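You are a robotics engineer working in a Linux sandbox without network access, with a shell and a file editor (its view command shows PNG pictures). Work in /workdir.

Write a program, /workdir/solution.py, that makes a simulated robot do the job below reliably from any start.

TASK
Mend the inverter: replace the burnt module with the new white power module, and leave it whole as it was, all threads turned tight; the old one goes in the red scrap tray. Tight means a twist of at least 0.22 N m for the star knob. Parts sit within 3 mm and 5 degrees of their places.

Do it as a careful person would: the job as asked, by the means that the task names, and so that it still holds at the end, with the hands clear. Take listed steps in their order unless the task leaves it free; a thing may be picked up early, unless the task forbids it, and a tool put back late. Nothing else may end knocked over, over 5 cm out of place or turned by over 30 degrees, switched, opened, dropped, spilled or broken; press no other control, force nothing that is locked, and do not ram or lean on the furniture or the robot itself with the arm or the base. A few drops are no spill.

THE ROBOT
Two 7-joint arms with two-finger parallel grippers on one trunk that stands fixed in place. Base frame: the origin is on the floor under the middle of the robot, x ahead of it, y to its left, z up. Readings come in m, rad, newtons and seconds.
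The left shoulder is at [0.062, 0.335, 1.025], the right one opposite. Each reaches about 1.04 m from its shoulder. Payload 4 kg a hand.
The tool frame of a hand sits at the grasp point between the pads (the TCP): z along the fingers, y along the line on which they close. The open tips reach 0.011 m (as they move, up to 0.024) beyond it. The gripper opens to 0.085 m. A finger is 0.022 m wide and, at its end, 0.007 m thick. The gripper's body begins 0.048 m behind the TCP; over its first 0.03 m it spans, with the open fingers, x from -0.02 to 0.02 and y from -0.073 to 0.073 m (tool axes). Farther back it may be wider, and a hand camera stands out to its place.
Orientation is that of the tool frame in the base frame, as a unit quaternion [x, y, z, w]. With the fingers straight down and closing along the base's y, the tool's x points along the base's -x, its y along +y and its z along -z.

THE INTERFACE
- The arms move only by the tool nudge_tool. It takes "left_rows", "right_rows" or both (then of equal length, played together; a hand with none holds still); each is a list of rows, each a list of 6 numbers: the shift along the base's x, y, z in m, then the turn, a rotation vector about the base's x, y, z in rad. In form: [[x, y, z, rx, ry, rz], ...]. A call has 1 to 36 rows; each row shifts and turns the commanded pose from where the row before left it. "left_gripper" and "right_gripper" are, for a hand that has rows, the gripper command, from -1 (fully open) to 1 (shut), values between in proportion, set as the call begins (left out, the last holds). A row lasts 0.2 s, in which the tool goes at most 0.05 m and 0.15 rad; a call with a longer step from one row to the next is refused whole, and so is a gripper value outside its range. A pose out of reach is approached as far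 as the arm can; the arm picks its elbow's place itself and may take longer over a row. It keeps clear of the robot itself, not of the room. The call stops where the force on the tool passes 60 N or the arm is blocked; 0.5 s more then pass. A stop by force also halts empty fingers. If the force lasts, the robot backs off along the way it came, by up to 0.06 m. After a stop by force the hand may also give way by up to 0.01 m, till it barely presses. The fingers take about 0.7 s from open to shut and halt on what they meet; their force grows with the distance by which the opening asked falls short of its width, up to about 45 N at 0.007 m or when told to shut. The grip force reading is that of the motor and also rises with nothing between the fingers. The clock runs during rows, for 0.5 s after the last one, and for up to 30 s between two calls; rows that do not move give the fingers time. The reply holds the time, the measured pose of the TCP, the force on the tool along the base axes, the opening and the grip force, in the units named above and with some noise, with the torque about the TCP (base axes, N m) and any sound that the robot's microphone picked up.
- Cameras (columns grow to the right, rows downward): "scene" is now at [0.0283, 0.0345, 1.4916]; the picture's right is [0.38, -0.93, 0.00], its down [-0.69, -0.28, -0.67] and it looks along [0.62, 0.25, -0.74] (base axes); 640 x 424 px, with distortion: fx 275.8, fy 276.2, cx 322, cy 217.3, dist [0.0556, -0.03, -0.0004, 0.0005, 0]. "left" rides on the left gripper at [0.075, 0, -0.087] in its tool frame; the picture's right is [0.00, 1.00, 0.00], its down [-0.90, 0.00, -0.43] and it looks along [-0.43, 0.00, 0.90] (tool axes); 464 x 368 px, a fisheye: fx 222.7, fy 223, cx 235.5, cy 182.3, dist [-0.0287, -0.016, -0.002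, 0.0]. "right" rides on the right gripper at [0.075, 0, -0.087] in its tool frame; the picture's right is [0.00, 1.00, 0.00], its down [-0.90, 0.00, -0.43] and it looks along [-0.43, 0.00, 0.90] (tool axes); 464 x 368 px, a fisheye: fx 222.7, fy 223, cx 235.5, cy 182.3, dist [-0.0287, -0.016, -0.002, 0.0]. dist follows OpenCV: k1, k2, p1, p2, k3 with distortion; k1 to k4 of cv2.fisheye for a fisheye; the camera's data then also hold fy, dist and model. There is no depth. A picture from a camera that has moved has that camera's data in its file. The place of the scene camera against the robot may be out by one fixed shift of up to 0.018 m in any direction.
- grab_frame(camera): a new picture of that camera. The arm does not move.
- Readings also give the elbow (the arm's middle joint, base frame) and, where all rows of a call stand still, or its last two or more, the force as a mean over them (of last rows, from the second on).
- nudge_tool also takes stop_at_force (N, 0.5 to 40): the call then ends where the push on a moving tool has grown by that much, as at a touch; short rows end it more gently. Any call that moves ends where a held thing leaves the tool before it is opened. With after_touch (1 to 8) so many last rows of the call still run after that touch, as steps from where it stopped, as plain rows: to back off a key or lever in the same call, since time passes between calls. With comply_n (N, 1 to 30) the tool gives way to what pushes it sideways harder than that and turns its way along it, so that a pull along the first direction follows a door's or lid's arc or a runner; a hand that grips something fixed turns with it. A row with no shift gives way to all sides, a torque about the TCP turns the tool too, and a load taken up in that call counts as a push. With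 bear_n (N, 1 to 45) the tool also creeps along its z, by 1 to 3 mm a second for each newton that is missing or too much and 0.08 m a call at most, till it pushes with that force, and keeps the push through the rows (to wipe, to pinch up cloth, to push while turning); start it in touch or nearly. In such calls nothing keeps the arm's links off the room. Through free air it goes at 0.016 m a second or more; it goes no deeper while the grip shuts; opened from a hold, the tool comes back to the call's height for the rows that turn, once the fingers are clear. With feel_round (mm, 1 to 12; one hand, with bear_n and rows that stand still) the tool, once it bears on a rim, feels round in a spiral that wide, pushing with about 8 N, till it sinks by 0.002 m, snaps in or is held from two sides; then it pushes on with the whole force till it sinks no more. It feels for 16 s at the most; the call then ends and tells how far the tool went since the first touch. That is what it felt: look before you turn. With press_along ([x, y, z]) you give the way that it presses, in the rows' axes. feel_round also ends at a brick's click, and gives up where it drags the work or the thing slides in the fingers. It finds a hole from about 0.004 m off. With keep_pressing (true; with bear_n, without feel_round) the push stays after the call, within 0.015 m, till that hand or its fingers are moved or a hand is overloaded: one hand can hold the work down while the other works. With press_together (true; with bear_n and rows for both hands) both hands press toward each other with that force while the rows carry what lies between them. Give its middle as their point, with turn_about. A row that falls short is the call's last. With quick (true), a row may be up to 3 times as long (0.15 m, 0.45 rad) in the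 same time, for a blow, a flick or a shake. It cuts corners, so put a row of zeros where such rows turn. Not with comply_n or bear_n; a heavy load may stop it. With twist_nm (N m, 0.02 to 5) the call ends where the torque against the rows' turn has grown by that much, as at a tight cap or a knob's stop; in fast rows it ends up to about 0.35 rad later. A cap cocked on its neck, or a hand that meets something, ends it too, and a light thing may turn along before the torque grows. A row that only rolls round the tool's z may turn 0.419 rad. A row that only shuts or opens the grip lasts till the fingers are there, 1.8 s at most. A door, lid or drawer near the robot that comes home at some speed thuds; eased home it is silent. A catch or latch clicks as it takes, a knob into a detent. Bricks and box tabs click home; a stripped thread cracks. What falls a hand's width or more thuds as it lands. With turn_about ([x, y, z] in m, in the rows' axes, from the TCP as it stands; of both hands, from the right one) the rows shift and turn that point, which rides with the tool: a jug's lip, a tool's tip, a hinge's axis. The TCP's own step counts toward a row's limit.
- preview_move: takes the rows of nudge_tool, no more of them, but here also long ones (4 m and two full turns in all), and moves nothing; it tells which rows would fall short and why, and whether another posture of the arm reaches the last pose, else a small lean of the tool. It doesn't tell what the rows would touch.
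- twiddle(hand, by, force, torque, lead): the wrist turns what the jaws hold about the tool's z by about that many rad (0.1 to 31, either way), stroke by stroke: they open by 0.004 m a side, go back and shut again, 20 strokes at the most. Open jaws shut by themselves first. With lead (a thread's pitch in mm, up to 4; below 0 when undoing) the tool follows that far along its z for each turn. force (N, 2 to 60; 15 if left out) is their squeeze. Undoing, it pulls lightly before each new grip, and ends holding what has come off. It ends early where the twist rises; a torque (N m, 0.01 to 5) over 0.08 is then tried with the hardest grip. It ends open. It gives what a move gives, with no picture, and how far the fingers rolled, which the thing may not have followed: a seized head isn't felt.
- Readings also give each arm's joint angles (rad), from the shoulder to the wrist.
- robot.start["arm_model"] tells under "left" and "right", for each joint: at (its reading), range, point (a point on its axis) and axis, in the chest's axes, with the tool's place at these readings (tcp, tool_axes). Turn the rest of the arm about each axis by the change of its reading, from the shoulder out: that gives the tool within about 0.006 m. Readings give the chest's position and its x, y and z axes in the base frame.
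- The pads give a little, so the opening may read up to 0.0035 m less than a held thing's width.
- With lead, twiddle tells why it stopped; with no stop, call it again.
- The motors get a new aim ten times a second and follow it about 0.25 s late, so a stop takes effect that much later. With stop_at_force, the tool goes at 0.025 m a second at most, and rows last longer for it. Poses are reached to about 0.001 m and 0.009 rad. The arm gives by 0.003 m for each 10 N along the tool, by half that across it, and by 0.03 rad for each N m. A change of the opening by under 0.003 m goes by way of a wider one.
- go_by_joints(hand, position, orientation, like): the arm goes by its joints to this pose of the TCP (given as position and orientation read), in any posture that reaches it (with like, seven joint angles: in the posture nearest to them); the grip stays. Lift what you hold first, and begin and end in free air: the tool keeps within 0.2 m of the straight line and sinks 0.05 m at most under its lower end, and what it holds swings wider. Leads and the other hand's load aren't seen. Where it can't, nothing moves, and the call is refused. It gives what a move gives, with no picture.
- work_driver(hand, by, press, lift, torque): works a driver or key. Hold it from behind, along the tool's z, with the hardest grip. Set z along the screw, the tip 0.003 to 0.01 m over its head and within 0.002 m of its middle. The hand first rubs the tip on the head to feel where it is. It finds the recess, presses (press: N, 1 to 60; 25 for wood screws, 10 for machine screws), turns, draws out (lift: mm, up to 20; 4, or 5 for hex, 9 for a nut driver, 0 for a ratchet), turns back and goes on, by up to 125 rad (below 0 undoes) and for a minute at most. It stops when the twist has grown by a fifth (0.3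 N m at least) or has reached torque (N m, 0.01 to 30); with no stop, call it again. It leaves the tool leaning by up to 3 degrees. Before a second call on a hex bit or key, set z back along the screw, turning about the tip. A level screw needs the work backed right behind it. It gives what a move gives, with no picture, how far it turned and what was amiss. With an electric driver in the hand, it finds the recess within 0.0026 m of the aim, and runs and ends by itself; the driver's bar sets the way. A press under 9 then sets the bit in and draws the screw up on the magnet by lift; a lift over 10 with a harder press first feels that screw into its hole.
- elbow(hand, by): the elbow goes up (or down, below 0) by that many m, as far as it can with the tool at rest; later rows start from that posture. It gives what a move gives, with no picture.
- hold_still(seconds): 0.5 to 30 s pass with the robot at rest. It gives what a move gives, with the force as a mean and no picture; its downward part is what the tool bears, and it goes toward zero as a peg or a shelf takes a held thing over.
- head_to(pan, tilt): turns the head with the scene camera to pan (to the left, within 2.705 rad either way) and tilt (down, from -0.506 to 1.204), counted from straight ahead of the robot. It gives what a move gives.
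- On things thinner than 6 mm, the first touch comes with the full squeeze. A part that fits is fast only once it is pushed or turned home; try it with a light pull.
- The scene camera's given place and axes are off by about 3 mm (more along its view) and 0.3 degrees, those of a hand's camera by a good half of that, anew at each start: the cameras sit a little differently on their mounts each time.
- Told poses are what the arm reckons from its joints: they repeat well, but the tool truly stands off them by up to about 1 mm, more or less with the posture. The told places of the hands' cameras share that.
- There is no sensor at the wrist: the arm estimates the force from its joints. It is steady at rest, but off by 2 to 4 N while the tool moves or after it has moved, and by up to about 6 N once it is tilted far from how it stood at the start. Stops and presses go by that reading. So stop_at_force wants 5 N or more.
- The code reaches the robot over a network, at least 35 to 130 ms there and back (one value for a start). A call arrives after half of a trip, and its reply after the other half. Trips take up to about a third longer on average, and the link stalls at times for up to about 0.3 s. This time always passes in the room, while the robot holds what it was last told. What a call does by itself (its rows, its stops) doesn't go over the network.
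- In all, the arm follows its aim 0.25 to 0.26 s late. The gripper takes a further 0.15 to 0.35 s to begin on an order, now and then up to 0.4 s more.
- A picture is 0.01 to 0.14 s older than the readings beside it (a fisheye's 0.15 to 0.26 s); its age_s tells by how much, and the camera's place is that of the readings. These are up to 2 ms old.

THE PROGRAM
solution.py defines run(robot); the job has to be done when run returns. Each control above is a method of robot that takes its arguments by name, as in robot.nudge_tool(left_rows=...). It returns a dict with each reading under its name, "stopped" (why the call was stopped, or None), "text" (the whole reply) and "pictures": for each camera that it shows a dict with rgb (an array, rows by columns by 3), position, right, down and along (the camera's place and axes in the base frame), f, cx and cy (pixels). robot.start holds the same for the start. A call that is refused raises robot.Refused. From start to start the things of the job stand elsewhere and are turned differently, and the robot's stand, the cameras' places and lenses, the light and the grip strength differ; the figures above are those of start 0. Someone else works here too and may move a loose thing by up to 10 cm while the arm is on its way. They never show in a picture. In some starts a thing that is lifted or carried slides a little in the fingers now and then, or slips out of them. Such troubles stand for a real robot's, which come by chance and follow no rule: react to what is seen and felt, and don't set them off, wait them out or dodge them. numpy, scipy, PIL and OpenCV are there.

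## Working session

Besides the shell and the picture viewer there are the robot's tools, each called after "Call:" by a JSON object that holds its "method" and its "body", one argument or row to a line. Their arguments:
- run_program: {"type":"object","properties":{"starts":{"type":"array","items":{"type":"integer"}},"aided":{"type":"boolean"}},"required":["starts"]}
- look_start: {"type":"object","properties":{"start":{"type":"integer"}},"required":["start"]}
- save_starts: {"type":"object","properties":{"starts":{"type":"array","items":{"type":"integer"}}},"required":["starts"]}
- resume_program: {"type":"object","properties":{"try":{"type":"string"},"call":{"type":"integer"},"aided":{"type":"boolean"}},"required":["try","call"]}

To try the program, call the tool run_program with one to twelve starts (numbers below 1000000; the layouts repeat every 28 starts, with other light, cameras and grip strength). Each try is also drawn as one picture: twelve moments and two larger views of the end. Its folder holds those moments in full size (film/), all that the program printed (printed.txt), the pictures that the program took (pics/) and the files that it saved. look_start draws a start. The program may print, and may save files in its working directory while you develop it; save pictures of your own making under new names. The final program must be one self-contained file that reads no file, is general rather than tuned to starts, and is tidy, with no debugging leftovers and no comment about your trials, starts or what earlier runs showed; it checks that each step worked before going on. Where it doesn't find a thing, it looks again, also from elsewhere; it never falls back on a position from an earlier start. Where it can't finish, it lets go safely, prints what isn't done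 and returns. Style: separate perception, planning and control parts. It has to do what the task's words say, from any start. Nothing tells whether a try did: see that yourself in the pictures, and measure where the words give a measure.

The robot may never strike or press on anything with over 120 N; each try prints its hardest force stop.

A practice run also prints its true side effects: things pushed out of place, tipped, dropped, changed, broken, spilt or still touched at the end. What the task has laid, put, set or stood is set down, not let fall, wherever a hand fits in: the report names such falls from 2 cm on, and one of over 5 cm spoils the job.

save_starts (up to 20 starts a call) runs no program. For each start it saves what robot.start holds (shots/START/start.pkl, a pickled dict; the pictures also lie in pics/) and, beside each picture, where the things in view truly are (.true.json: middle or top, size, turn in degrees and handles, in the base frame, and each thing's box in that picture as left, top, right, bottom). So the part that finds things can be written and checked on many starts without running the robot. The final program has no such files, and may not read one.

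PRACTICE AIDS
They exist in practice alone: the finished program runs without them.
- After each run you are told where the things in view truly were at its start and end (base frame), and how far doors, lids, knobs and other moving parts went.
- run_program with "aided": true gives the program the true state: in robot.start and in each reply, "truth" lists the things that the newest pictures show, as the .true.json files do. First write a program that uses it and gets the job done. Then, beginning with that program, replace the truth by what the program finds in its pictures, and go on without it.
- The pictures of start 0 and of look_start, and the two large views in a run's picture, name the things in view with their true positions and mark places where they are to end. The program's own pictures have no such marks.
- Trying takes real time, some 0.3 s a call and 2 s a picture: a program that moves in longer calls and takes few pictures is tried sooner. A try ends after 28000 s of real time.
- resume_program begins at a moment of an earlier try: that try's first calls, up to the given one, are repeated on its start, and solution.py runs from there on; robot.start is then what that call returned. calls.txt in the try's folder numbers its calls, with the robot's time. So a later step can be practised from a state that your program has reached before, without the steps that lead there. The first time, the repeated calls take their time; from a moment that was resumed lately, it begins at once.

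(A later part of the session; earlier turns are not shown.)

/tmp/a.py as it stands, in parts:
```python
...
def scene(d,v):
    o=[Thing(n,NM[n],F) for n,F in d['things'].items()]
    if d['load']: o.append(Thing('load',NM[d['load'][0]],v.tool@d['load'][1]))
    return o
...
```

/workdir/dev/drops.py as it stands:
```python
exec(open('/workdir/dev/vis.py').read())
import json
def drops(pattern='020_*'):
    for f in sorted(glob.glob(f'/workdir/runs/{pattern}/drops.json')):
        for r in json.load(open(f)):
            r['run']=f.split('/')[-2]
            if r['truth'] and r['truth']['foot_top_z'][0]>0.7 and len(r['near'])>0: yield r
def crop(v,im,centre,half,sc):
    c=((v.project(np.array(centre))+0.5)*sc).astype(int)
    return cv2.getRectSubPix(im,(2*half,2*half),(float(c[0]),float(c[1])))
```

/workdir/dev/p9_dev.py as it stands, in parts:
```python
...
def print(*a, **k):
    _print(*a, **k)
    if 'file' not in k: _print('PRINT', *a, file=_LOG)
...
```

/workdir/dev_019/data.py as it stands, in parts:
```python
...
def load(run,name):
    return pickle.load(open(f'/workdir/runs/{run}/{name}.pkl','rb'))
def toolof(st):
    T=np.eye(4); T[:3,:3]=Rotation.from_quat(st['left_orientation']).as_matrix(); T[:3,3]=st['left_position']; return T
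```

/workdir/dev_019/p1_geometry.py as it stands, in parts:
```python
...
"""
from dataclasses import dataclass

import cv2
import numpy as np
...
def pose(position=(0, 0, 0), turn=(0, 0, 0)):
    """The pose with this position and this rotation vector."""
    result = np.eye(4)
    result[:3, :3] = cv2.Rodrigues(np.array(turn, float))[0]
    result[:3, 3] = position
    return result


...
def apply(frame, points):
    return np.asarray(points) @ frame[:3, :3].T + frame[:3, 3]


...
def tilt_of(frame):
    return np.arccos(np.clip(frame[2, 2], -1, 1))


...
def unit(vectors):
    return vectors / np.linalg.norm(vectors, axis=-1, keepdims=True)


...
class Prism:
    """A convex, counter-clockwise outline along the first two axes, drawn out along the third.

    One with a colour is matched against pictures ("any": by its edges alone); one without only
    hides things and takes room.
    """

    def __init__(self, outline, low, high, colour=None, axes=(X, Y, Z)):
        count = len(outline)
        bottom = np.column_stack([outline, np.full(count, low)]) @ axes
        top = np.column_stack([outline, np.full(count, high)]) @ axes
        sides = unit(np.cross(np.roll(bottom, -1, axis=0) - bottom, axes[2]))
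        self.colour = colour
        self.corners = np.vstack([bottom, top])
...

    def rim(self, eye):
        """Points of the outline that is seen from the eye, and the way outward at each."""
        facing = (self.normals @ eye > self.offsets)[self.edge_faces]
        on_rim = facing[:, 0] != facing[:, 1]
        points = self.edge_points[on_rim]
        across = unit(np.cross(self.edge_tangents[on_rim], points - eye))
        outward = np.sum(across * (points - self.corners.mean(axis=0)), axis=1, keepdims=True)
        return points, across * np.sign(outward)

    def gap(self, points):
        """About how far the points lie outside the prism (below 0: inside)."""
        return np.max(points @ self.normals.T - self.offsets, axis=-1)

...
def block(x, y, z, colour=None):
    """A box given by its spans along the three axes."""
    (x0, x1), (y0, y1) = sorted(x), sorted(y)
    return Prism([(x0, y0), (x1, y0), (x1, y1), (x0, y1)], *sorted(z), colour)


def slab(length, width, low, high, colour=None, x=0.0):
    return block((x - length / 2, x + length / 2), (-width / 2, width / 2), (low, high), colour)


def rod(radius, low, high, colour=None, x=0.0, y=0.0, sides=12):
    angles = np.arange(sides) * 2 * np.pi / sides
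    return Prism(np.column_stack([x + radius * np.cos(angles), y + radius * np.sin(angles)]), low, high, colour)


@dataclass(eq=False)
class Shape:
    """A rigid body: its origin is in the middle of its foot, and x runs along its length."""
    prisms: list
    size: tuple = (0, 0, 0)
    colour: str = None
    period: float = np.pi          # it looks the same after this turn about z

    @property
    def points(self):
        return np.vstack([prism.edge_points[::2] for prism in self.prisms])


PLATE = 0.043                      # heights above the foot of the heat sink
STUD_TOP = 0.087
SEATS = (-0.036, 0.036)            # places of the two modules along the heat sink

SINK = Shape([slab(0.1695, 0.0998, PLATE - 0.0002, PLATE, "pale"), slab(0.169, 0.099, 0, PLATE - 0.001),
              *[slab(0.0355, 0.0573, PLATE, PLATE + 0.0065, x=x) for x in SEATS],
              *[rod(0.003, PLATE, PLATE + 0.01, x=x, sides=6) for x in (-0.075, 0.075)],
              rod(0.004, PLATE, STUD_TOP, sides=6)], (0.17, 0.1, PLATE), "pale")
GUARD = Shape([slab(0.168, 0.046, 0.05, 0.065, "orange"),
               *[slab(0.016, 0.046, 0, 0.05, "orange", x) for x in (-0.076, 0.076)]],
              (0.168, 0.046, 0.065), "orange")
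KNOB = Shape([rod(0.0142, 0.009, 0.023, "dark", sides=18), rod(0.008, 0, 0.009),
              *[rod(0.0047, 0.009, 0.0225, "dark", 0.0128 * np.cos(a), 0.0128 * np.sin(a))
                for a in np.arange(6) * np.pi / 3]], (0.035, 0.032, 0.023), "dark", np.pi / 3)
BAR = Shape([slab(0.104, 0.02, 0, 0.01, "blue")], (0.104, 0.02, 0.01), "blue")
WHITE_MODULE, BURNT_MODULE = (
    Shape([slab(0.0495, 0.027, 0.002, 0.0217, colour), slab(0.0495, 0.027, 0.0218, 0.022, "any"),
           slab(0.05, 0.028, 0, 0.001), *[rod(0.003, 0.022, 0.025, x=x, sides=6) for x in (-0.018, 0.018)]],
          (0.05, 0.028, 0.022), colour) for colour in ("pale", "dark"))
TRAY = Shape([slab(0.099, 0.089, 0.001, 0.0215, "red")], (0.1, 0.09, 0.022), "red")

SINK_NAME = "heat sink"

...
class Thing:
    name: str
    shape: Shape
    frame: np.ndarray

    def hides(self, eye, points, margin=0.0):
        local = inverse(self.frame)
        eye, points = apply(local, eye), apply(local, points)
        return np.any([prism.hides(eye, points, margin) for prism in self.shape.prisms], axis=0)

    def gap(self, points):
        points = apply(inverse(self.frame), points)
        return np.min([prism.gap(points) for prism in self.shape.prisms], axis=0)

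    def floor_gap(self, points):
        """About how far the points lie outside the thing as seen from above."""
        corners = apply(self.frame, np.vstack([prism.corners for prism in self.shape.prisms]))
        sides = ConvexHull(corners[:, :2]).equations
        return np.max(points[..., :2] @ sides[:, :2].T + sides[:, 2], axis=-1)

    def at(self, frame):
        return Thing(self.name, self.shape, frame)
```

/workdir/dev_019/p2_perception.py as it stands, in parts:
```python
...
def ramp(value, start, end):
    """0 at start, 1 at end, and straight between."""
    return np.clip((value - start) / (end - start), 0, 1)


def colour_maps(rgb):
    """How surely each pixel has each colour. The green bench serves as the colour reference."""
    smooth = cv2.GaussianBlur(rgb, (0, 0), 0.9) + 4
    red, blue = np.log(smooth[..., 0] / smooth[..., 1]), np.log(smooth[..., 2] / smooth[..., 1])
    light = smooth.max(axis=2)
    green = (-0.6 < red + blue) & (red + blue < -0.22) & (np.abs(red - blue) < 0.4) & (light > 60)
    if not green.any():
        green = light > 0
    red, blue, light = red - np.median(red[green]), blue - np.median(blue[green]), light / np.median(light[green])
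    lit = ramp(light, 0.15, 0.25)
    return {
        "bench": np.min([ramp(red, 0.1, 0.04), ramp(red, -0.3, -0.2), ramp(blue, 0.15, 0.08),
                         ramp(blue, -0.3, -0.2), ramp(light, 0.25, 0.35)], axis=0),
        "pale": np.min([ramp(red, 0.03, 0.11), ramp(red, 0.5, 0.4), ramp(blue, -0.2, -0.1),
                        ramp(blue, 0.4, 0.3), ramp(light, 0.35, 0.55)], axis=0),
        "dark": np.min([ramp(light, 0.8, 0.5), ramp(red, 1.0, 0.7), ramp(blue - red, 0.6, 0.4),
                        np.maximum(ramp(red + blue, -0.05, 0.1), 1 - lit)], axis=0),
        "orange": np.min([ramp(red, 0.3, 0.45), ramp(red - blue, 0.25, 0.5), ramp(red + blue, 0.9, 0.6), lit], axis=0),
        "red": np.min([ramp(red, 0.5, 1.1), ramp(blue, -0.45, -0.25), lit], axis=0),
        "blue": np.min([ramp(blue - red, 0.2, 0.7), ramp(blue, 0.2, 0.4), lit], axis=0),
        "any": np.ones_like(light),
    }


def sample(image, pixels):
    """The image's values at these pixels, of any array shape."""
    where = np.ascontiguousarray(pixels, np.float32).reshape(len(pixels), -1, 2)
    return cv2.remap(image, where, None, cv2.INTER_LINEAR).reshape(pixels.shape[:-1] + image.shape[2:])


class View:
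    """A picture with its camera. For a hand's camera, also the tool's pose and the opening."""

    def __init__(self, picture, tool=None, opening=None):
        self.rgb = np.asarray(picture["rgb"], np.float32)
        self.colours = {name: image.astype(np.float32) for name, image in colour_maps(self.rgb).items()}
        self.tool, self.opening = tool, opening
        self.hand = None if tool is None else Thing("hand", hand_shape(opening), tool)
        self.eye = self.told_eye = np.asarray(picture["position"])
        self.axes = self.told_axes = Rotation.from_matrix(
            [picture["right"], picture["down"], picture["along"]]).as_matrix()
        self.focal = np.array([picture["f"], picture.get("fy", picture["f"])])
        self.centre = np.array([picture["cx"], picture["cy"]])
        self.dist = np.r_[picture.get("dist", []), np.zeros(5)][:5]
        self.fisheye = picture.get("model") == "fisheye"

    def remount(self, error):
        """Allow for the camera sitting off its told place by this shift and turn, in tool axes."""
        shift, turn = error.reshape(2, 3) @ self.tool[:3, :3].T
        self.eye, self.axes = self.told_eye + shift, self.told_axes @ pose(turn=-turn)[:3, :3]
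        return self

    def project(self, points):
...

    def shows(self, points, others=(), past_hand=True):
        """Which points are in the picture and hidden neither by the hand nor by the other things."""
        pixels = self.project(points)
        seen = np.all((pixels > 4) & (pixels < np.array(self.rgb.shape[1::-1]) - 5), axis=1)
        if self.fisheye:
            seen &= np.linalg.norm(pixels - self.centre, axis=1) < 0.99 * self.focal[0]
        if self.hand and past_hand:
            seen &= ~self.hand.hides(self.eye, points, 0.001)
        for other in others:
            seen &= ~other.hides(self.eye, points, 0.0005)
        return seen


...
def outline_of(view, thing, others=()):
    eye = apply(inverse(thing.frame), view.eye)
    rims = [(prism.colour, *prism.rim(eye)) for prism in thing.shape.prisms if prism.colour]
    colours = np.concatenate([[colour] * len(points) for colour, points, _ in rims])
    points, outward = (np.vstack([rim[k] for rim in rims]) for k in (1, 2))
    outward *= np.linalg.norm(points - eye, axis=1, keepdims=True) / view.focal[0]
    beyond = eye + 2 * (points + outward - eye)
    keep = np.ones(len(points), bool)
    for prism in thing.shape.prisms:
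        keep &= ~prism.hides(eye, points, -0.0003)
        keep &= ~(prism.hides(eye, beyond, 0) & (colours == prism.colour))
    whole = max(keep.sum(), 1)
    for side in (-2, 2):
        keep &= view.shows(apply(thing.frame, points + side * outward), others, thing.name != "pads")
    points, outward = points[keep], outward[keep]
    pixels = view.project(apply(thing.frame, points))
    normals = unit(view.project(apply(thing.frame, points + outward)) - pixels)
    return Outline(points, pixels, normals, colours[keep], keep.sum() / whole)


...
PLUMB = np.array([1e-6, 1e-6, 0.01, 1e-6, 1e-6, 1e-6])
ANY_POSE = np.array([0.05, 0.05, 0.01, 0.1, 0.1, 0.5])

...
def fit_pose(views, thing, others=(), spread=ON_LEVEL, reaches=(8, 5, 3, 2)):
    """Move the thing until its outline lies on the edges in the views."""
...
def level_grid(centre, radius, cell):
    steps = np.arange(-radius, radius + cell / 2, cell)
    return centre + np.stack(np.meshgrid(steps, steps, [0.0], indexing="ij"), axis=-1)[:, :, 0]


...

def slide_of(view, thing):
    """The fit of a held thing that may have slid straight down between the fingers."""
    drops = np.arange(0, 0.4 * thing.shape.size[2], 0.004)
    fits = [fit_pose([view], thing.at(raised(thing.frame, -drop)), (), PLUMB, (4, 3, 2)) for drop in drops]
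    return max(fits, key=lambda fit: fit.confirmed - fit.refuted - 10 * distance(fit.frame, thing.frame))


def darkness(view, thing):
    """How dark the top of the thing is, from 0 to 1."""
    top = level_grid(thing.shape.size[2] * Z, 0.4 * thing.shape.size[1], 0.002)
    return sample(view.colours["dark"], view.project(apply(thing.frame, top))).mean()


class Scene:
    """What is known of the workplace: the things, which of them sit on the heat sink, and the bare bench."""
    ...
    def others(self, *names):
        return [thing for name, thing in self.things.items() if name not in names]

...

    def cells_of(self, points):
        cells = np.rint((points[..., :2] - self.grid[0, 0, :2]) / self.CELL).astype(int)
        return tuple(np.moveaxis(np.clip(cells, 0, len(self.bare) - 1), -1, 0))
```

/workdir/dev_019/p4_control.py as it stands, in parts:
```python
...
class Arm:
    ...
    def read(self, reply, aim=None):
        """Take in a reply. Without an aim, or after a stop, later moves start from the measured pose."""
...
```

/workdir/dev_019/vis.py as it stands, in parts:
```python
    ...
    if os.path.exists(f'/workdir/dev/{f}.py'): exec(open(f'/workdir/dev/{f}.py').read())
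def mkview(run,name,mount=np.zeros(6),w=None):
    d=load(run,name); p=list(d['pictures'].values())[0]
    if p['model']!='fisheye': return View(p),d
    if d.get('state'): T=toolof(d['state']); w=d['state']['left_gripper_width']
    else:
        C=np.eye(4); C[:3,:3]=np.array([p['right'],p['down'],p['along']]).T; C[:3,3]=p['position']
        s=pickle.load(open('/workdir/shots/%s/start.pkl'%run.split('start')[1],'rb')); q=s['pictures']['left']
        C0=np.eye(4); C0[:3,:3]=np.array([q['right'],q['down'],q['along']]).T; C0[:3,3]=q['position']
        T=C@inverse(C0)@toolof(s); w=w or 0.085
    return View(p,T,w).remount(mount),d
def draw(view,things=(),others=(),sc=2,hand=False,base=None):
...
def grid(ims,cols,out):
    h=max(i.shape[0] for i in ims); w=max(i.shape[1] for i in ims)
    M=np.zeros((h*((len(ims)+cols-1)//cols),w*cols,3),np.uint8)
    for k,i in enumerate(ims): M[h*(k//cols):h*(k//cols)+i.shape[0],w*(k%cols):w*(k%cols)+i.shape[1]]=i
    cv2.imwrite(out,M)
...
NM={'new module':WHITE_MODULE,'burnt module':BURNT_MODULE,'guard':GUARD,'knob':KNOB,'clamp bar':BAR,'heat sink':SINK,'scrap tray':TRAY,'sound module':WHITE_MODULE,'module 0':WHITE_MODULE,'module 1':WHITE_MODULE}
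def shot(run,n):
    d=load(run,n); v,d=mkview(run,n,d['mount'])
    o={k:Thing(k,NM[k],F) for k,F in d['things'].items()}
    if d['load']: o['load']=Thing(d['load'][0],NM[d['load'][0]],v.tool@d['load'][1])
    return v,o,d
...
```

View /tmp/a.png

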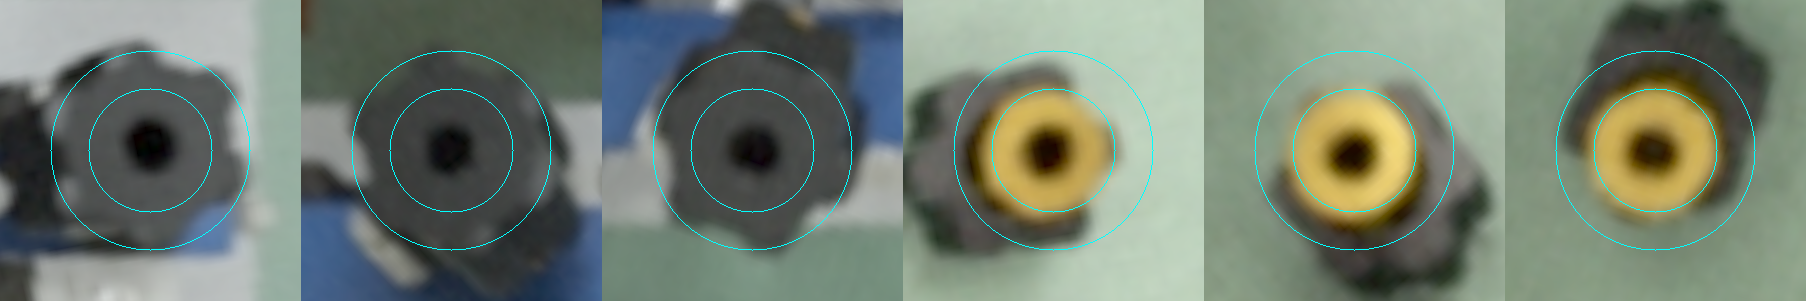

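```bash
cd /workdir && python3 - <<'E'
p='dev/p1_geometry.py'; s=open(p).read()
s=s.replace("from dataclasses import dataclass\n","from dataclasses import dataclass\nfrom functools import cached_property, lru_cache\n")
s=s.replace('''    One with a colour is matched against pictures ("any": by its edges alone); one without only
    hides things and takes room.
''','''    One with a colour is matched against pictures; one without only hides things and takes room.
''')
s=s.replace('''    def rim(self, eye):
        """Points of the outline that is seen from the eye, and the way outward at each."""
        facing = (self.normals @ eye > self.offsets)[self.edge_faces]
        on_rim = facing[:, 0] != facing[:, 1]
        points = self.edge_points[on_rim]
        across = unit(np.cross(self.edge_tangents[on_rim], points - eye))
''','''    def edges(self, eye, faces):
        """Points of the outline (faces 1) or the creases (2) as seen from the eye, and the way outward at each."""
        chosen = np.sum((self.normals @ eye > self.offsets)[self.edge_faces], axis=1) == faces
        points = self.edge_points[chosen]
        across = unit(np.cross(self.edge_tangents[chosen], points - eye))
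''')
a=s.index("@dataclass(eq=False)\nclass Shape"); b=s.index("PLATE = 0.043")
s=s[:a]+'''@dataclass(eq=False)
class Shape:
    """A rigid body: its origin is in the middle of its foot, and x runs along its length."""
    prisms: list
    size: tuple = (0, 0, 0)
    period: float = np.pi          # it looks the same after this turn about z
    rests: tuple = (0,)            # it can lie on a table when rolled about x by these angles
    creased: bool = False          # the creases of its first prism help to match it

    @property
    def colour(self):
        return self.prisms[0].colour

    @property
    def middle(self):
        return self.size[2] / 2 * Z

    @cached_property
    def points(self):
        return np.vstack([prism.edge_points[::2] for prism in self.prisms])

    @cached_property
    def outer_edges(self):
        """Some points of the coloured edges; for each, the normals and offsets of its faces, and its colour."""
        edges = [(point, prism.normals[faces], prism.offsets[faces], prism.colour)
                 for prism in self.prisms if prism.colour
                 for point, faces in zip(prism.edge_points, prism.edge_faces)
                 if all(other.gap(point) > 0.0001 for other in self.prisms
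                        if other is not prism and other.colour == prism.colour)]
        return [np.array(column) for column in zip(*edges[::len(edges) // 100 + 1])]


'''+s[b:]
a=s.index("SINK = Shape("); b=s.index('SINK_NAME =')
s=s[:a]+'''SIDE, HEAD = np.pi / 2, np.pi      # the rolls at which a part lies on its side and on its head

SINK = Shape([slab(0.1695, 0.0998, PLATE - 0.0002, PLATE, "pale"), slab(0.169, 0.099, 0, PLATE - 0.001),
              *[slab(0.0355, 0.0573, PLATE, PLATE + 0.0065, x=x) for x in SEATS],
              *[rod(0.003, PLATE, PLATE + 0.01, x=x, sides=6) for x in (-0.075, 0.075)],
              rod(0.004, PLATE, STUD_TOP, sides=6)], (0.17, 0.1, PLATE))
GUARD = Shape([slab(0.168, 0.046, 0.05, 0.065, "orange"),
               *[slab(0.016, 0.046, 0, 0.05, "orange", x) for x in (-0.076, 0.076)]],
              (0.168, 0.046, 0.065), rests=(0, SIDE, HEAD))
KNOB = Shape([rod(0.0142, 0.009, 0.023, "dark", sides=18), rod(0.0105, 0, 0.009, "orange"),
              *[rod(0.0047, 0.009, 0.0225, "dark", 0.0128 * np.cos(a), 0.0128 * np.sin(a))
                for a in np.arange(6) * np.pi / 3]], (0.035, 0.032, 0.023), np.pi / 3, (0, 0.95, SIDE, HEAD))
BAR = Shape([slab(0.104, 0.02, 0, 0.01, "blue")], (0.104, 0.02, 0.01), rests=(0, SIDE))
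WHITE_MODULE, BURNT_MODULE = (
    Shape([slab(0.0495, 0.027, 0.0025, 0.022, colour), slab(0.05, 0.028, 0, 0.0025, base),
           *[rod(0.003, 0.022, 0.025, x=x, sides=6) for x in (-0.018, 0.018)]],
          (0.05, 0.028, 0.022), rests=(0, SIDE, HEAD), creased=True)
    for colour, base in (("pale", None), ("dark", "pale")))
TRAY = Shape([slab(0.099, 0.089, 0.001, 0.004, "red"),
              *[slab(0.003, 0.089, 0.001, 0.0215, "red", x) for x in (-0.048, 0.048)],
              *[block((-0.0495, 0.0495), (y - 0.0015, y + 0.0015), (0.001, 0.0215), "red") for y in (-0.043, 0.043)]],
             (0.1, 0.09, 0.022))

'''+s[b:]
s=s.replace('''    def floor_gap(self, points):
        """About how far the points lie outside the thing as seen from above."""
        corners = apply(self.frame, np.vstack([prism.corners for prism in self.shape.prisms]))
''','''    def floor_gap(self, points, prisms=None):
        """About how far the points lie outside the thing, or these prisms of it, as seen from above."""
        corners = apply(self.frame, np.vstack([prism.corners for prism in prisms or self.shape.prisms]))
''')
s=s.replace('''    shape: Shape
    frame: np.ndarray

''','''    shape: Shape
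    frame: np.ndarray

    @property
    def middle(self):
        return apply(self.frame, self.shape.middle)

    @property
    def points(self):
        return apply(self.frame, self.shape.points)

''')
open(p,'w').write(s)

p='dev/p2_perception.py'; s=open(p).read()
a=s.index("def colour_maps"); b=s.index("    lit = ramp(light")
s=s[:a]+'''def tones_of(rgb):
    """For each pixel: how much redder and how much bluer it is than green, and how light."""
    smooth = cv2.GaussianBlur(rgb, (0, 0), 0.9) + 4
    return np.dstack([np.log(smooth[..., ::2] / smooth[..., 1:2]), smooth.max(axis=2)])


def colour_maps(tones, bench_tone):
    """How surely each pixel has each colour. The bench serves as the reference; without its tone, the whole picture."""
    reference = tones[tones[..., 2] > 50]
    if bench_tone is not None:
        unlike = np.linalg.norm(reference[:, :2] - bench_tone[:2], axis=1)
        reference = reference[unlike <= unlike.min() + 0.07]
    red, blue, light = np.median(reference, axis=0)
    red, blue, light = tones[..., 0] - red, tones[..., 1] - blue, tones[..., 2] / light
'''+s[b:]
s=s.replace("def __init__(self, picture, tool=None, opening=None):","def __init__(self, picture, tool=None, opening=None, bench_tone=None):")
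s=s.replace("""        self.colours = {name: image.astype(np.float32) for name, image in colour_maps(self.rgb).items()}
""","""        self.colours = colour_maps(tones_of(self.rgb), bench_tone)
""")
s=s.replace('''    rims = [(prism.colour, *prism.rim(eye)) for prism in thing.shape.prisms if prism.colour]
''','''    rims = [(prism.colour, *prism.edges(eye, 1)) for prism in thing.shape.prisms if prism.colour]
    if thing.shape.creased:
        rims.append(("any", *thing.shape.prisms[0].edges(eye, 2)))
''')
s=s.replace("colours = np.concatenate([[colour] * len(points) for colour, points, _ in rims])","colours = np.array([colour for colour, points, _ in rims for _ in points])")
s=s.replace('''def slide_of(''','''def outline_match(views, shape, turns, positions, width):
    """How well the outline matches the views at each of many poses, judged by the pixels this far in and out."""
    points, normals, offsets, colours = shape.outer_edges
    names, layers = np.unique(colours, return_inverse=True)
    outward = width * unit(normals.sum(axis=1))
    total = np.zeros(len(turns))
    for view in views:
        image = view.blurred(tuple(names), width)
        eyes = np.einsum("pi,pij->pj", view.eye - positions, turns)
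        facing = np.tensordot(eyes, normals, (1, 2)) > offsets
        which, index = np.nonzero(facing[..., 0] != facing[..., 1])
        values = []
        for side in (points - outward, points + outward):
            pixels = view.project((turns @ side.T)[which, :, index] + positions[which])
            columns, rows = np.clip(np.rint(pixels), 0, np.array(image.shape[1::-1]) - 1).astype(int).T
            values += [image[rows, columns, :3], image[rows, columns, 3 + layers[index]]]
        shade_in, inside, shade_out, outside = values
        contrast = np.minimum(np.linalg.norm(shade_in - shade_out, axis=1) / 0.4, 1)
        total += np.bincount(which, 0.6 * np.maximum(inside - outside, 0) + (0.1 + 0.3 * inside) * contrast, len(turns))
    return total / len(points) / len(views)


def search_fallen(views, thing, scene, radius):
    """Rough poses for a part that may lie any way round, on the bench or on the known things."""
    shape, random = thing.shape, np.random.default_rng(0)
    ground = scene.ground(thing.name)
    width = np.prod(shape.size) ** (1 / 3) / 8

    def rated(turns, middles, width):
        points = (turns @ (shape.points[::len(shape.points) // 60 + 1] - shape.middle).T).transpose(0, 2, 1)
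        middles[:, 2] = np.max(ground[scene.cells_of(points + middles[:, None])] - points[..., 2], axis=1)
        return outline_match(views, shape, turns, middles - turns @ shape.middle, width)

    spots = np.dstack([scene.grid[..., :2], ground + min(shape.size) / 2])
    names = tuple({prism.colour for prism in shape.prisms} - {None})
    looks = np.mean([sample(view.blurred(names, 2 * width), view.project(spots))[..., 3:].max(axis=2) for view in views], axis=0)
    chance = (looks ** 2 + 1e-6) * (np.linalg.norm((spots - thing.middle)[..., :2], axis=2) < radius)
    count = 20000
    middles = random.choice(spots.reshape(-1, 3), count, p=chance.ravel() / chance.sum())
    angles = np.column_stack([random.choice(shape.rests, count), random.uniform(-1.5, 1.5, count), random.uniform(0, 2 * np.pi, count)])
    angles[count // 3:, 1] = 0
    turns = Rotation.from_euler("xyz", angles).as_matrix()
    scores = rated(turns, middles, width)
    best = np.argsort(-scores)[:60]
    turns, middles = turns[best], middles[best]
    for scale in np.geomspace(1, 0.15, 14):
        brood = 40
        steps = random.normal(0, scale, (len(turns), brood, 6)) * (random.random((len(turns), brood, 6)) < 0.6)
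        steps[:, 0] = 0
        tried = Rotation.from_rotvec(0.25 * steps[..., 3:].reshape(-1, 3)).as_matrix() @ np.repeat(turns, brood, axis=0)
        moved = (middles[:, None] + 0.1 * shape.size[0] * steps[..., :3]).reshape(-1, 3)
        scores = rated(tried, moved, width if scale > 0.4 else 0.002).reshape(-1, brood)
        best = np.argmax(scores, axis=1) + brood * np.arange(len(turns))
        turns, middles, scores = tried[best], moved[best], scores.max(axis=1)
    frames = []
    for index in np.argsort(-scores):
        frame = pose(middles[index] - turns[index] @ shape.middle, Rotation.from_matrix(turns[index]).as_rotvec())
        if all(np.linalg.norm(middles[index] - apply(other, shape.middle)) > 0.01 or other[:3, 2] @ frame[:3, 2] < 0.9 for _, other in frames):
            frames.append((scores[index], frame))
    return frames[:6]


def slide_of(''')
s=s.replace('''    def shows(self, points''','''    @lru_cache(maxsize=32)
    def blurred(self, colours, width):
        """The logarithms of red, green and blue, and these colours' maps, blurred to suit a detail of this width."""
        layers = np.dstack([np.log(self.rgb + 20), *[self.colours[colour] for colour in colours]])
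        return cv2.GaussianBlur(layers, (0, 0), 400 * width)

    def shows(self, points''')
s=s.replace('''    def cells_of(''','''    def ground(self, name):
        """For each cell, the height of the surface that this part would lie on."""
        ground = np.full(self.bare.shape, self.level)
        for thing in self.others(name):
            for prism in thing.shape.prisms:
                under = thing.floor_gap(self.grid, [prism]) < -0.002
                ground[under] = np.maximum(ground[under], apply(thing.frame, prism.corners)[:, 2].max())
        return ground

    def cells_of(''')
s=s.replace('''def darkness(''','''def bench_tone_around(view, thing):
    """The tone that the bench has in the view, round the thing that stands on it."""
    points = level_grid(thing.frame[:3, 3], 0.18, 0.01).reshape(-1, 3)
    return np.median(sample(tones_of(view.rgb), view.project(points[view.shows(points, [thing])])), axis=0)


def darkness(''')
open(p,'w').write(s)

p='dev/vis.py'; s=open(p).read()
s=s.replace("    return View(p,T,w).remount(mount),d","    return View(p,T,w,tone_of(run)).remount(mount),d")
s=s.replace("def mkview(","""_tones={}
def tone_of(run):
    if run not in _tones:
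        _tones[run]=None
        if os.path.exists(f'/workdir/runs/{run}/p012.pkl'):
            d=load(run,'p012'); v=View(list(d['pictures'].values())[0],toolof(d['state']),0.085)
            if 'heat sink' in d['things']: _tones[run]=bench_tone_around(v,Thing('s',SINK,d['things']['heat sink']))
    return _tones[run]
def mkview(""")
open(p,'w').write(s)
E
cat >> dev/drops.py <<'E'
def setup(r,key):
    S=[shot(r['run'],f'p{n:03d}') for n in r[key]]
    things=dict(S[0][1]); things.pop('load',None); things.pop(r['name'],None)
    sc=Scene(things['heat sink'].frame); sc.things=things
    return [s[0] for s in S],sc,Thing(r['name'],NM[r['name']],np.array(r['from']))
def err(r,th):
    t=r['truth']; c=apply(th.frame,(0.0125 if 'module' in r['name'] else th.shape.size[2]/2)*Z); tl=np.degrees(tilt_of(th.frame))
    dt=abs(tl-t['tilt']); 
    if r['name']=='clamp bar': dt=min(dt,abs(180-tl-t['tilt']))
    return np.linalg.norm(c-t['centre'])*1e3,dt
E
cat > /tmp/t1.py <<'E'
exec(open('/workdir/dev/drops.py').read())
import time,sys
from multiprocessing import Pool
def one(r):
    V,sc,th=setup(r,'far'); t0=time.time()
    F=search_fallen(V,th,sc,0.3)
    return f"{r['run'][-2:]} {r['name'][:5]} t{r['truth']['tilt']:<3} z{r['truth']['centre'][2]:.3f} {time.time()-t0:.0f}s "+' | '.join('%.2f %3.0fmm %3.0fd'%(s,*err(r,th.at(f))) for s,f in F[:3])
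if __name__=='__main__':
    cv2.setNumThreads(1)
    R=sorted(drops(),key=lambda r:r['name'])
    with Pool(os.cpu_count()) as p:
        for l in p.map(one,R): print(l)
E
nproc; OMP_NUM_THREADS=1 OPENBLAS_NUM_THREADS=1 python3 /tmp/t1.py
```

```text
2
28 burnt t90  z0.758 2s 0.26   2mm   5d | 0.22  12mm   5d | 0.20   8mm  55d
30 burnt t0   z0.756 2s 0.26   2mm 178d | 0.24   3mm   3d | 0.21   7mm  26d
32 burnt t0   z0.756 2s 0.26   1mm 177d | 0.25   4mm   6d | 0.24   6mm  78d
33 burnt t32  z0.763 2s 0.28   2mm 110d | 0.26   2mm 114d | 0.24   2mm   4d
35 burnt t180 z0.752 2s 0.25   2mm  10d | 0.17 309mm  56d | 0.17 348mm 129d
37 burnt t0   z0.756 2s 0.25   1mm 175d | 0.25   1mm   3d | 0.21  12mm  33d
38 burnt t90  z0.758 2s 0.29   4mm   1d | 0.26   9mm  33d | 0.24  17mm   5d
39 burnt t90  z0.754 2s 0.26   5mm  12d | 0.25   7mm  53d | 0.24   9mm  39d
28 clamp t0   z0.745 2s 0.34   4mm  37d | 0.33   4mm  41d | 0.32   5mm  35d
30 clamp t180 z0.745 2s 0.28   7mm  60d | 0.28   6mm  63d | 0.27   4mm  24d
32 clamp t180 z0.745 2s 0.35   1mm   7d | 0.34   3mm  23d | 0.34   5mm  35d
33 clamp t0   z0.745 2s 0.34   2mm   0d | 0.31   5mm  41d | 0.31   5mm  27d
34 clamp t0   z0.745 2s 0.33   5mm  45d | 0.33   4mm  39d | 0.33   5mm  43d
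38 clamp t90  z0.750 2s 0.37   3mm   5d | 0.36   3mm   6d | 0.30  11mm   6d
39 clamp t0   z0.745 2s 0.27   4mm  28d | 0.27   1mm   5d | 0.27   5mm  46d
31 guard t0   z0.815 2s 0.32   2mm   1d | 0.24  12mm  25d | 0.22  50mm 168d
32 guard t90  z0.763 2s 0.35   1mm   2d | 0.25  10mm  48d | 0.19  18mm  81d
33 guard t86  z0.770 2s 0.39   2mm   1d | 0.24   9mm  32d | 0.21   5mm  67d
34 guard t0   z0.817 2s 0.34   2mm   3d | 0.23  11mm  27d | 0.20   6mm 177d
35 guard t90  z0.763 2s 0.36   1mm   0d | 0.25  15mm  34d | 0.20  13mm  78d
36 guard t16  z0.795 2s 0.36   2mm   1d | 0.26  12mm  17d | 0.25  10mm  12d
37 guard t180 z0.772 2s 0.34   1mm   0d | 0.25   2mm 176d
38 guard t43  z0.802 2s 0.39   2mm   1d | 0.21  16mm  87d | 0.20  22mm 106d
39 guard t90  z0.763 2s 0.35   1mm   1d | 0.23  13mm  47d | 0.19  14mm  82d
28 knob t54  z0.755 1s 0.14   4mm  11d | 0.14   8mm  63d | 0.13   6mm   3d
30 knob t57  z0.755 1s 0.18   3mm   6d | 0.16  10mm  63d | 0.15  10mm  25d
31 knob t0   z0.826 1s 0.18   7mm 144d | 0.17   7mm 138d | 0.17   5mm  46d
32 knob t53  z0.755 1s 0.17   5mm   8d | 0.14   6mm  69d | 0.14   5mm   1d
34 knob t90  z0.756 1s 0.18   2mm   6d | 0.16   2mm  38d | 0.16   9mm  10d
35 knob t0   z0.826 1s 0.17   6mm 149d | 0.17   6mm 148d | 0.17   4mm  28d
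36 knob t180 z0.751 1s 0.12   6mm  30d | 0.11 168mm  72d | 0.11 197mm 102d
37 knob t55  z0.754 1s 0.16   3mm   9d | 0.16   9mm  57d | 0.15   8mm   4d
38 knob t180 z0.751 1s 0.12 282mm 104d | 0.12   4mm   6d | 0.12   5mm  95d
39 knob t180 z0.751 1s 0.17   1mm   8d | 0.16   4mm  19d | 0.15   3mm 145d
28 new m t0   z0.752 1s 0.43   4mm 151d | 0.43   6mm  27d | 0.42   6mm  41d
31 new m t0   z0.795 1s 0.37 258mm 163d | 0.37 257mm  57d | 0.37 259mm  13d
32 new m t0   z0.802 2s 0.25   3mm  11d | 0.24   8mm 148d | 0.24   2mm 155d
33 new m t0   z0.752 1s 0.43   4mm 148d | 0.42   6mm  24d | 0.41   8mm  53d
35 new m t90  z0.754 1s 0.26 195mm   4d | 0.25 197mm  88d | 0.23 191mm   8d
37 new m t0   z0.752 1s 0.41   3mm 153d | 0.41   5mm  22d | 0.40   4mm 133d
39 new m t0   z0.752 1s 0.39   7mm  21d | 0.38   6mm 156d | 0.38   5mm  13d
```

```bash
cd /workdir && python3 - <<'E'
p='dev/p2_perception.py'; s=open(p).read()
a=s.index("def search_fallen"); b=s.index("def slide_of(")
s=s[:a]+'''def fallen_poses(views, thing, scene, radius, leaning):
    """Rough poses, best first, of a part that lies on the bench or the known things: on a face or, if asked, leaning."""
    shape, random = thing.shape, np.random.default_rng(0)
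    ground = scene.ground(thing.name)
    width = np.prod(shape.size) ** (1 / 3) / 8
    underside = shape.points[::len(shape.points) // 60 + 1] - shape.middle

    def rate(turns, middles, width):
        points = (turns @ underside.T).transpose(0, 2, 1)
        middles[:, 2] = np.max(ground[scene.cells_of(points + middles[:, None])] - points[..., 2], axis=1)
        return outline_match(views, shape, turns, middles - turns @ shape.middle, width)

    spots = np.dstack([scene.grid[..., :2], ground + min(shape.size) / 2])
    colours = tuple({prism.colour for prism in shape.prisms} - {None})
    looks = np.mean([sample(view.blurred(colours, 2 * width), view.project(spots))[..., 3:].max(axis=2)
                     for view in views], axis=0)
    chance = (looks ** 2 + 1e-6) * (np.linalg.norm((spots - thing.middle)[..., :2], axis=2) < radius)
    count, kept, brood = 15000, 15, 40
    middles = random.choice(spots.reshape(-1, 3), count, p=chance.ravel() / chance.sum())
    rolls = np.resize(shape.rests, count)
    angles = [rolls, leaning * random.uniform(-np.pi / 2, np.pi / 2, count), random.uniform(0, 2 * np.pi, count)]
    turns = Rotation.from_euler("xyz", np.transpose(angles)).as_matrix()
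    order = np.argsort(-rate(turns, middles, width))
    best = np.concatenate([order[rolls[order] == roll][:kept] for roll in shape.rests])
    reach = np.r_[np.full(3, 0.1 * shape.size[0]), 0.25 * leaning, 0.25 * leaning, 0.25]
    for scale in np.geomspace(1, 0.15, 14):
        steps = random.normal(0, scale, (len(best) * brood, 6)) * reach * (random.random((len(best) * brood, 6)) < 0.7)
        steps[::brood] = 0
        turns = Rotation.from_rotvec(steps[:, 3:]).as_matrix() @ np.repeat(turns[best], brood, axis=0)
        middles = steps[:, :3] + np.repeat(middles[best], brood, axis=0)
        scores = rate(turns, middles, width if scale > 0.4 else 0.002)
        best = np.argmax(scores.reshape(-1, brood), axis=1) + brood * np.arange(len(best))
    found = []
    for index in best[np.argsort(-scores[best])]:
        part = thing.at(pose(middles[index], Rotation.from_matrix(turns[index]).as_rotvec()) @ pose(-shape.middle))
        if not any(np.linalg.norm(part.middle - other.middle) < 0.01 and part.frame[:3, 2] @ other.frame[:3, 2] > 0.9
                   for other in found):
            found.append(part)
    return found[:6]


def fit_fallen(views, thing, scene):
    """The best fit for a part that lies any way round, near its given place."""
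    others, fits = scene.others(thing.name), []
    for leaning, spread in ((False, RESTING), (True, LEANING)):
        for part in fallen_poses(views, thing, scene, 0.02 + 0.3 * thing.shape.size[0], leaning):
            fit = fit_pose(views, part, others, spread, (5, 3, 2))
            if all(other.gap(part.at(fit.frame).points).min() > -0.004 for other in others):
                fits.append((fit.score - 0.1 * leaning, fit, leaning))
    return sorted(fits, key=lambda pair: -pair[0])


'''+s[b:]
s=s.replace("ANY_POSE = np.array([0.05, 0.05, 0.01, 0.1, 0.1, 0.5])","RESTING = np.array([0.05, 0.05, 0.0005, 1e-6, 1e-6, 0.5])\nLEANING = np.array([0.01, 0.01, 0.01, 0.2, 0.2, 0.2])")
open(p,'w').write(s)
E
cat > /tmp/t1.py <<'E'
exec(open('/workdir/dev/drops.py').read())
import time,sys
from multiprocessing import Pool
def one(r):
    V,sc,th=setup(r,'far'); t0=time.time()
    F=fallen_poses(V,th,sc,0.3,False); far=[i for i,f in enumerate(F) if err(r,f)[0]<25][:1]
    V,sc,th=setup(r,'near'); th=th.at(pose(np.array(r['truth']['centre'])+[.005,.005,0]))
    F=fit_fallen(V,th,sc)
    return f"{r['run'][-2:]} {r['name'][:5]} t{r['truth']['tilt']:<3} z{r['truth']['centre'][2]:.3f} far{far} {time.time()-t0:.0f}s "+' | '.join('%.2f%s %2.0fmm %3.0fd'%(s,'RL'[l],*err(r,th.at(f.frame))) for s,f,l in F[:3])
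if __name__=='__main__':
    cv2.setNumThreads(1)
    R=sorted([r for r in drops() if len(sys.argv)<2 or any(a in r['name'] for a in sys.argv[1:])],key=lambda r:r['name'])
    with Pool(os.cpu_count()) as p:
        for l in p.map(one,R): print(l)
E
export OMP_NUM_THREADS=1 OPENBLAS_NUM_THREADS=1; python3 /tmp/t1.py
```

```text
28 burnt t90  z0.758 far[0] 5s 0.67R  1mm   0d | 0.59L  2mm   2d | 0.07L  7mm   4d
30 burnt t0   z0.756 far[0] 5s 0.63R  1mm   0d | 0.46L  3mm   3d | 0.26L  3mm 174d
32 burnt t0   z0.756 far[0] 6s 0.60R  1mm   0d | 0.50L  1mm   1d | 0.27R  1mm 180d
33 burnt t32  z0.763 far[0] 5s 0.40L  3mm 112d | 0.20L  1mm   1d | 0.10L  3mm  48d
35 burnt t180 z0.752 far[0] 5s 0.95R  1mm   0d | 0.86L  1mm   1d | 0.05R  5mm  90d
37 burnt t0   z0.756 far[0] 5s 0.74R  1mm   0d | 0.66L  2mm   2d | 0.25R  2mm 180d
38 burnt t90  z0.758 far[0] 5s 0.58R  1mm   0d | 0.50L  2mm   2d | 0.50L  6mm  17d
39 burnt t90  z0.754 far[0] 5s 0.56R  2mm   0d | 0.46L  2mm   0d | 0.24L  9mm  20d
28 clamp t0   z0.745 far[0] 4s 0.86L  1mm  14d | 0.85L  1mm  17d | 0.84R  1mm   0d
30 clamp t180 z0.745 far[0] 5s 0.78R  2mm   0d | 0.77L  3mm  10d | 0.74L  2mm  11d
32 clamp t180 z0.745 far[0] 4s 0.87R  1mm   0d | 0.78L  1mm   6d | 0.78L  1mm   6d
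33 clamp t0   z0.745 far[0] 4s 0.82R  1mm   0d | 0.80L  2mm  19d | 0.72L  1mm   9d
34 clamp t0   z0.745 far[0] 4s 0.94R  0mm   0d | 0.82L  3mm  25d | 0.82L  3mm  25d
38 clamp t90  z0.750 far[0] 4s 0.92R  2mm   0d | 0.92R  2mm   0d | 0.82L  2mm   0d
39 clamp t0   z0.745 far[0] 5s 0.84L  1mm  15d | 0.81R  0mm   0d | 0.81L  2mm  39d
31 guard t0   z0.815 far[0] 7s 0.90R  1mm   0d | 0.79L  1mm   1d | 0.79L  1mm   1d
32 guard t90  z0.763 far[0] 6s 0.95R  1mm   0d | 0.85L  1mm   0d | 0.85L  1mm   0d
33 guard t86  z0.770 far[0] 7s 0.87L  2mm   0d | 0.49R  3mm   4d | 0.12L 16mm  63d
34 guard t0   z0.817 far[0] 6s 0.89R  1mm   0d | 0.81L  1mm   1d | 0.54R  0mm 180d
35 guard t90  z0.763 far[0] 6s 0.96R  1mm   0d | 0.86L  1mm   1d | 0.86L  1mm   1d
36 guard t16  z0.795 far[0] 7s 0.88L  1mm   0d | 0.30L  1mm 147d | 0.30L  1mm 147d
37 guard t180 z0.772 far[0] 6s 0.94R  1mm   0d | 0.84L  1mm   0d | 0.48L 72mm  91d
38 guard t43  z0.802 far[3] 7s 0.86L  1mm   0d | 0.15L 14mm  25d | -0.05L 36mm 120d
39 guard t90  z0.763 far[0] 6s 0.99R  1mm   0d | 0.89L  1mm   0d | 0.23L  6mm  27d
28 knob t54  z0.755 far[0] 5s 0.62R  3mm   0d | 0.51L  2mm   2d | 0.40L  2mm  10d
30 knob t57  z0.755 far[0] 3s 0.83R  3mm   3d | 0.80L  7mm  34d | 0.79L  7mm  35d
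31 knob t0   z0.826 far[0] 5s 0.80R  1mm   0d | 0.63L  1mm  11d | 0.43L  1mm  16d
32 knob t53  z0.755 far[0] 5s 0.68R  2mm   1d | 0.66R  2mm   1d | 0.65L  1mm   2d
34 knob t90  z0.756 far[0] 3s 0.59L 11mm  19d | 0.56L 10mm  19d | 0.56L 17mm  20d
35 knob t0   z0.826 far[0] 5s 0.28L  3mm  35d | 0.26R  4mm  54d | 0.24R  4mm  54d
36 knob t180 z0.751 far[4] 5s 0.62R  1mm   0d | 0.55L  1mm   2d | 0.35R  7mm 180d
37 knob t55  z0.754 far[0] 5s 0.76R  1mm   1d | 0.64L  1mm   2d | 0.63L  1mm   2d
38 knob t180 z0.751 far[0] 3s 0.69L  5mm  20d | 0.60R  2mm   0d | 0.60L  2mm  28d
39 knob t180 z0.751 far[0] 5s 0.63R  1mm   0d | 0.48L  1mm   2d | 0.41R  7mm 180d
28 new m t0   z0.752 far[0] 4s 0.70R  1mm   0d | 0.69L  4mm  17d | 0.66R  3mm  90d
31 new m t0   z0.795 far[] 5s 0.31R 36mm 180d | 0.26R 38mm 180d | 0.16R 37mm   0d
32 new m t0   z0.802 far[0] 4s 0.49R  1mm 180d | 0.40L  1mm 180d | 0.34R  1mm   0d
33 new m t0   z0.752 far[0] 4s 0.86R  1mm   0d | 0.76L  1mm   1d | 0.75R  2mm 180d
35 new m t90  z0.754 far[] 5s 0.02L 70mm   0d | 0.01R  3mm   0d | -0.08R 80mm  90d
37 new m t0   z0.752 far[0] 4s 0.99R  1mm   0d | 0.98R  2mm 180d | 0.89L  1mm   1d
39 new m t0   z0.752 far[0] 4s 0.85R  1mm   0d | 0.76L  1mm   1d | 0.76L  1mm   2d
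```

```bash
cd /workdir && cat > /tmp/t2.py <<'E'
exec(open('/workdir/dev/drops.py').read())
ims=[]
for r in drops():
    k=(r['run'][-2:],r['name'][:3])
    if k in (('35','new'),('35','kno'),('33','bur')):
        V,sc,th=setup(r,'near'); t=r['truth']; th=th.at(pose(np.array(t['centre'])+[.005,.005,0]))
        F=fit_fallen(V,th,sc); best=th.at(F[1 if k[1]=='new' else 0][1].frame); print(k,t,[(round(f.visible,2),round(f.confirmed,2),round(f.refuted,2)) for s,f,l in F[:2]])
        for v in V: ims.append(crop(v,draw(v,[best],sc.others(),sc=3),t['centre'],130,3))
        for v in V: ims.append(crop(v,draw(v,sc=3,base=255*np.dstack([v.colours['orange'],v.colours['pale'],v.colours['dark']])),t['centre'],130,3))
grid(ims,6,'/tmp/a.png')
E
python3 /tmp/t2.py
```

```text
('33', 'bur') {'name': 'burnt module', 'centre': [0.686, 0.295, 0.763], 'size': [0.028, 0.05, 0.025], 'yaw': -175.0, 'tilt': 32, 'foot_top_z': [0.739, 0.787]} [(np.float64(1.0), np.float64(0.7), np.float64(0.2)), (np.float64(1.0), np.float64(0.58), np.float64(0.28))]
('35', 'kno') {'name': 'star knob', 'centre': [0.666, 0.362, 0.826], 'size': [0.035, 0.032, 0.023], 'yaw': 8.0, 'tilt': 0, 'foot_top_z': [0.815, 0.838]} [(np.float64(1.0), np.float64(0.5), np.float64(0.12)), (np.float64(1.0), np.float64(0.41), np.float64(0.15))]
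('35', 'new') {'name': 'white power module', 'centre': [0.573, 0.325, 0.754], 'size': [0.028, 0.05, 0.025], 'yaw': -155.0, 'tilt': 90, 'foot_top_z': [0.74, 0.768]} [(np.float64(1.0), np.float64(0.34), np.float64(0.21)), (np.float64(0.95), np.float64(0.38), np.float64(0.37))]
```

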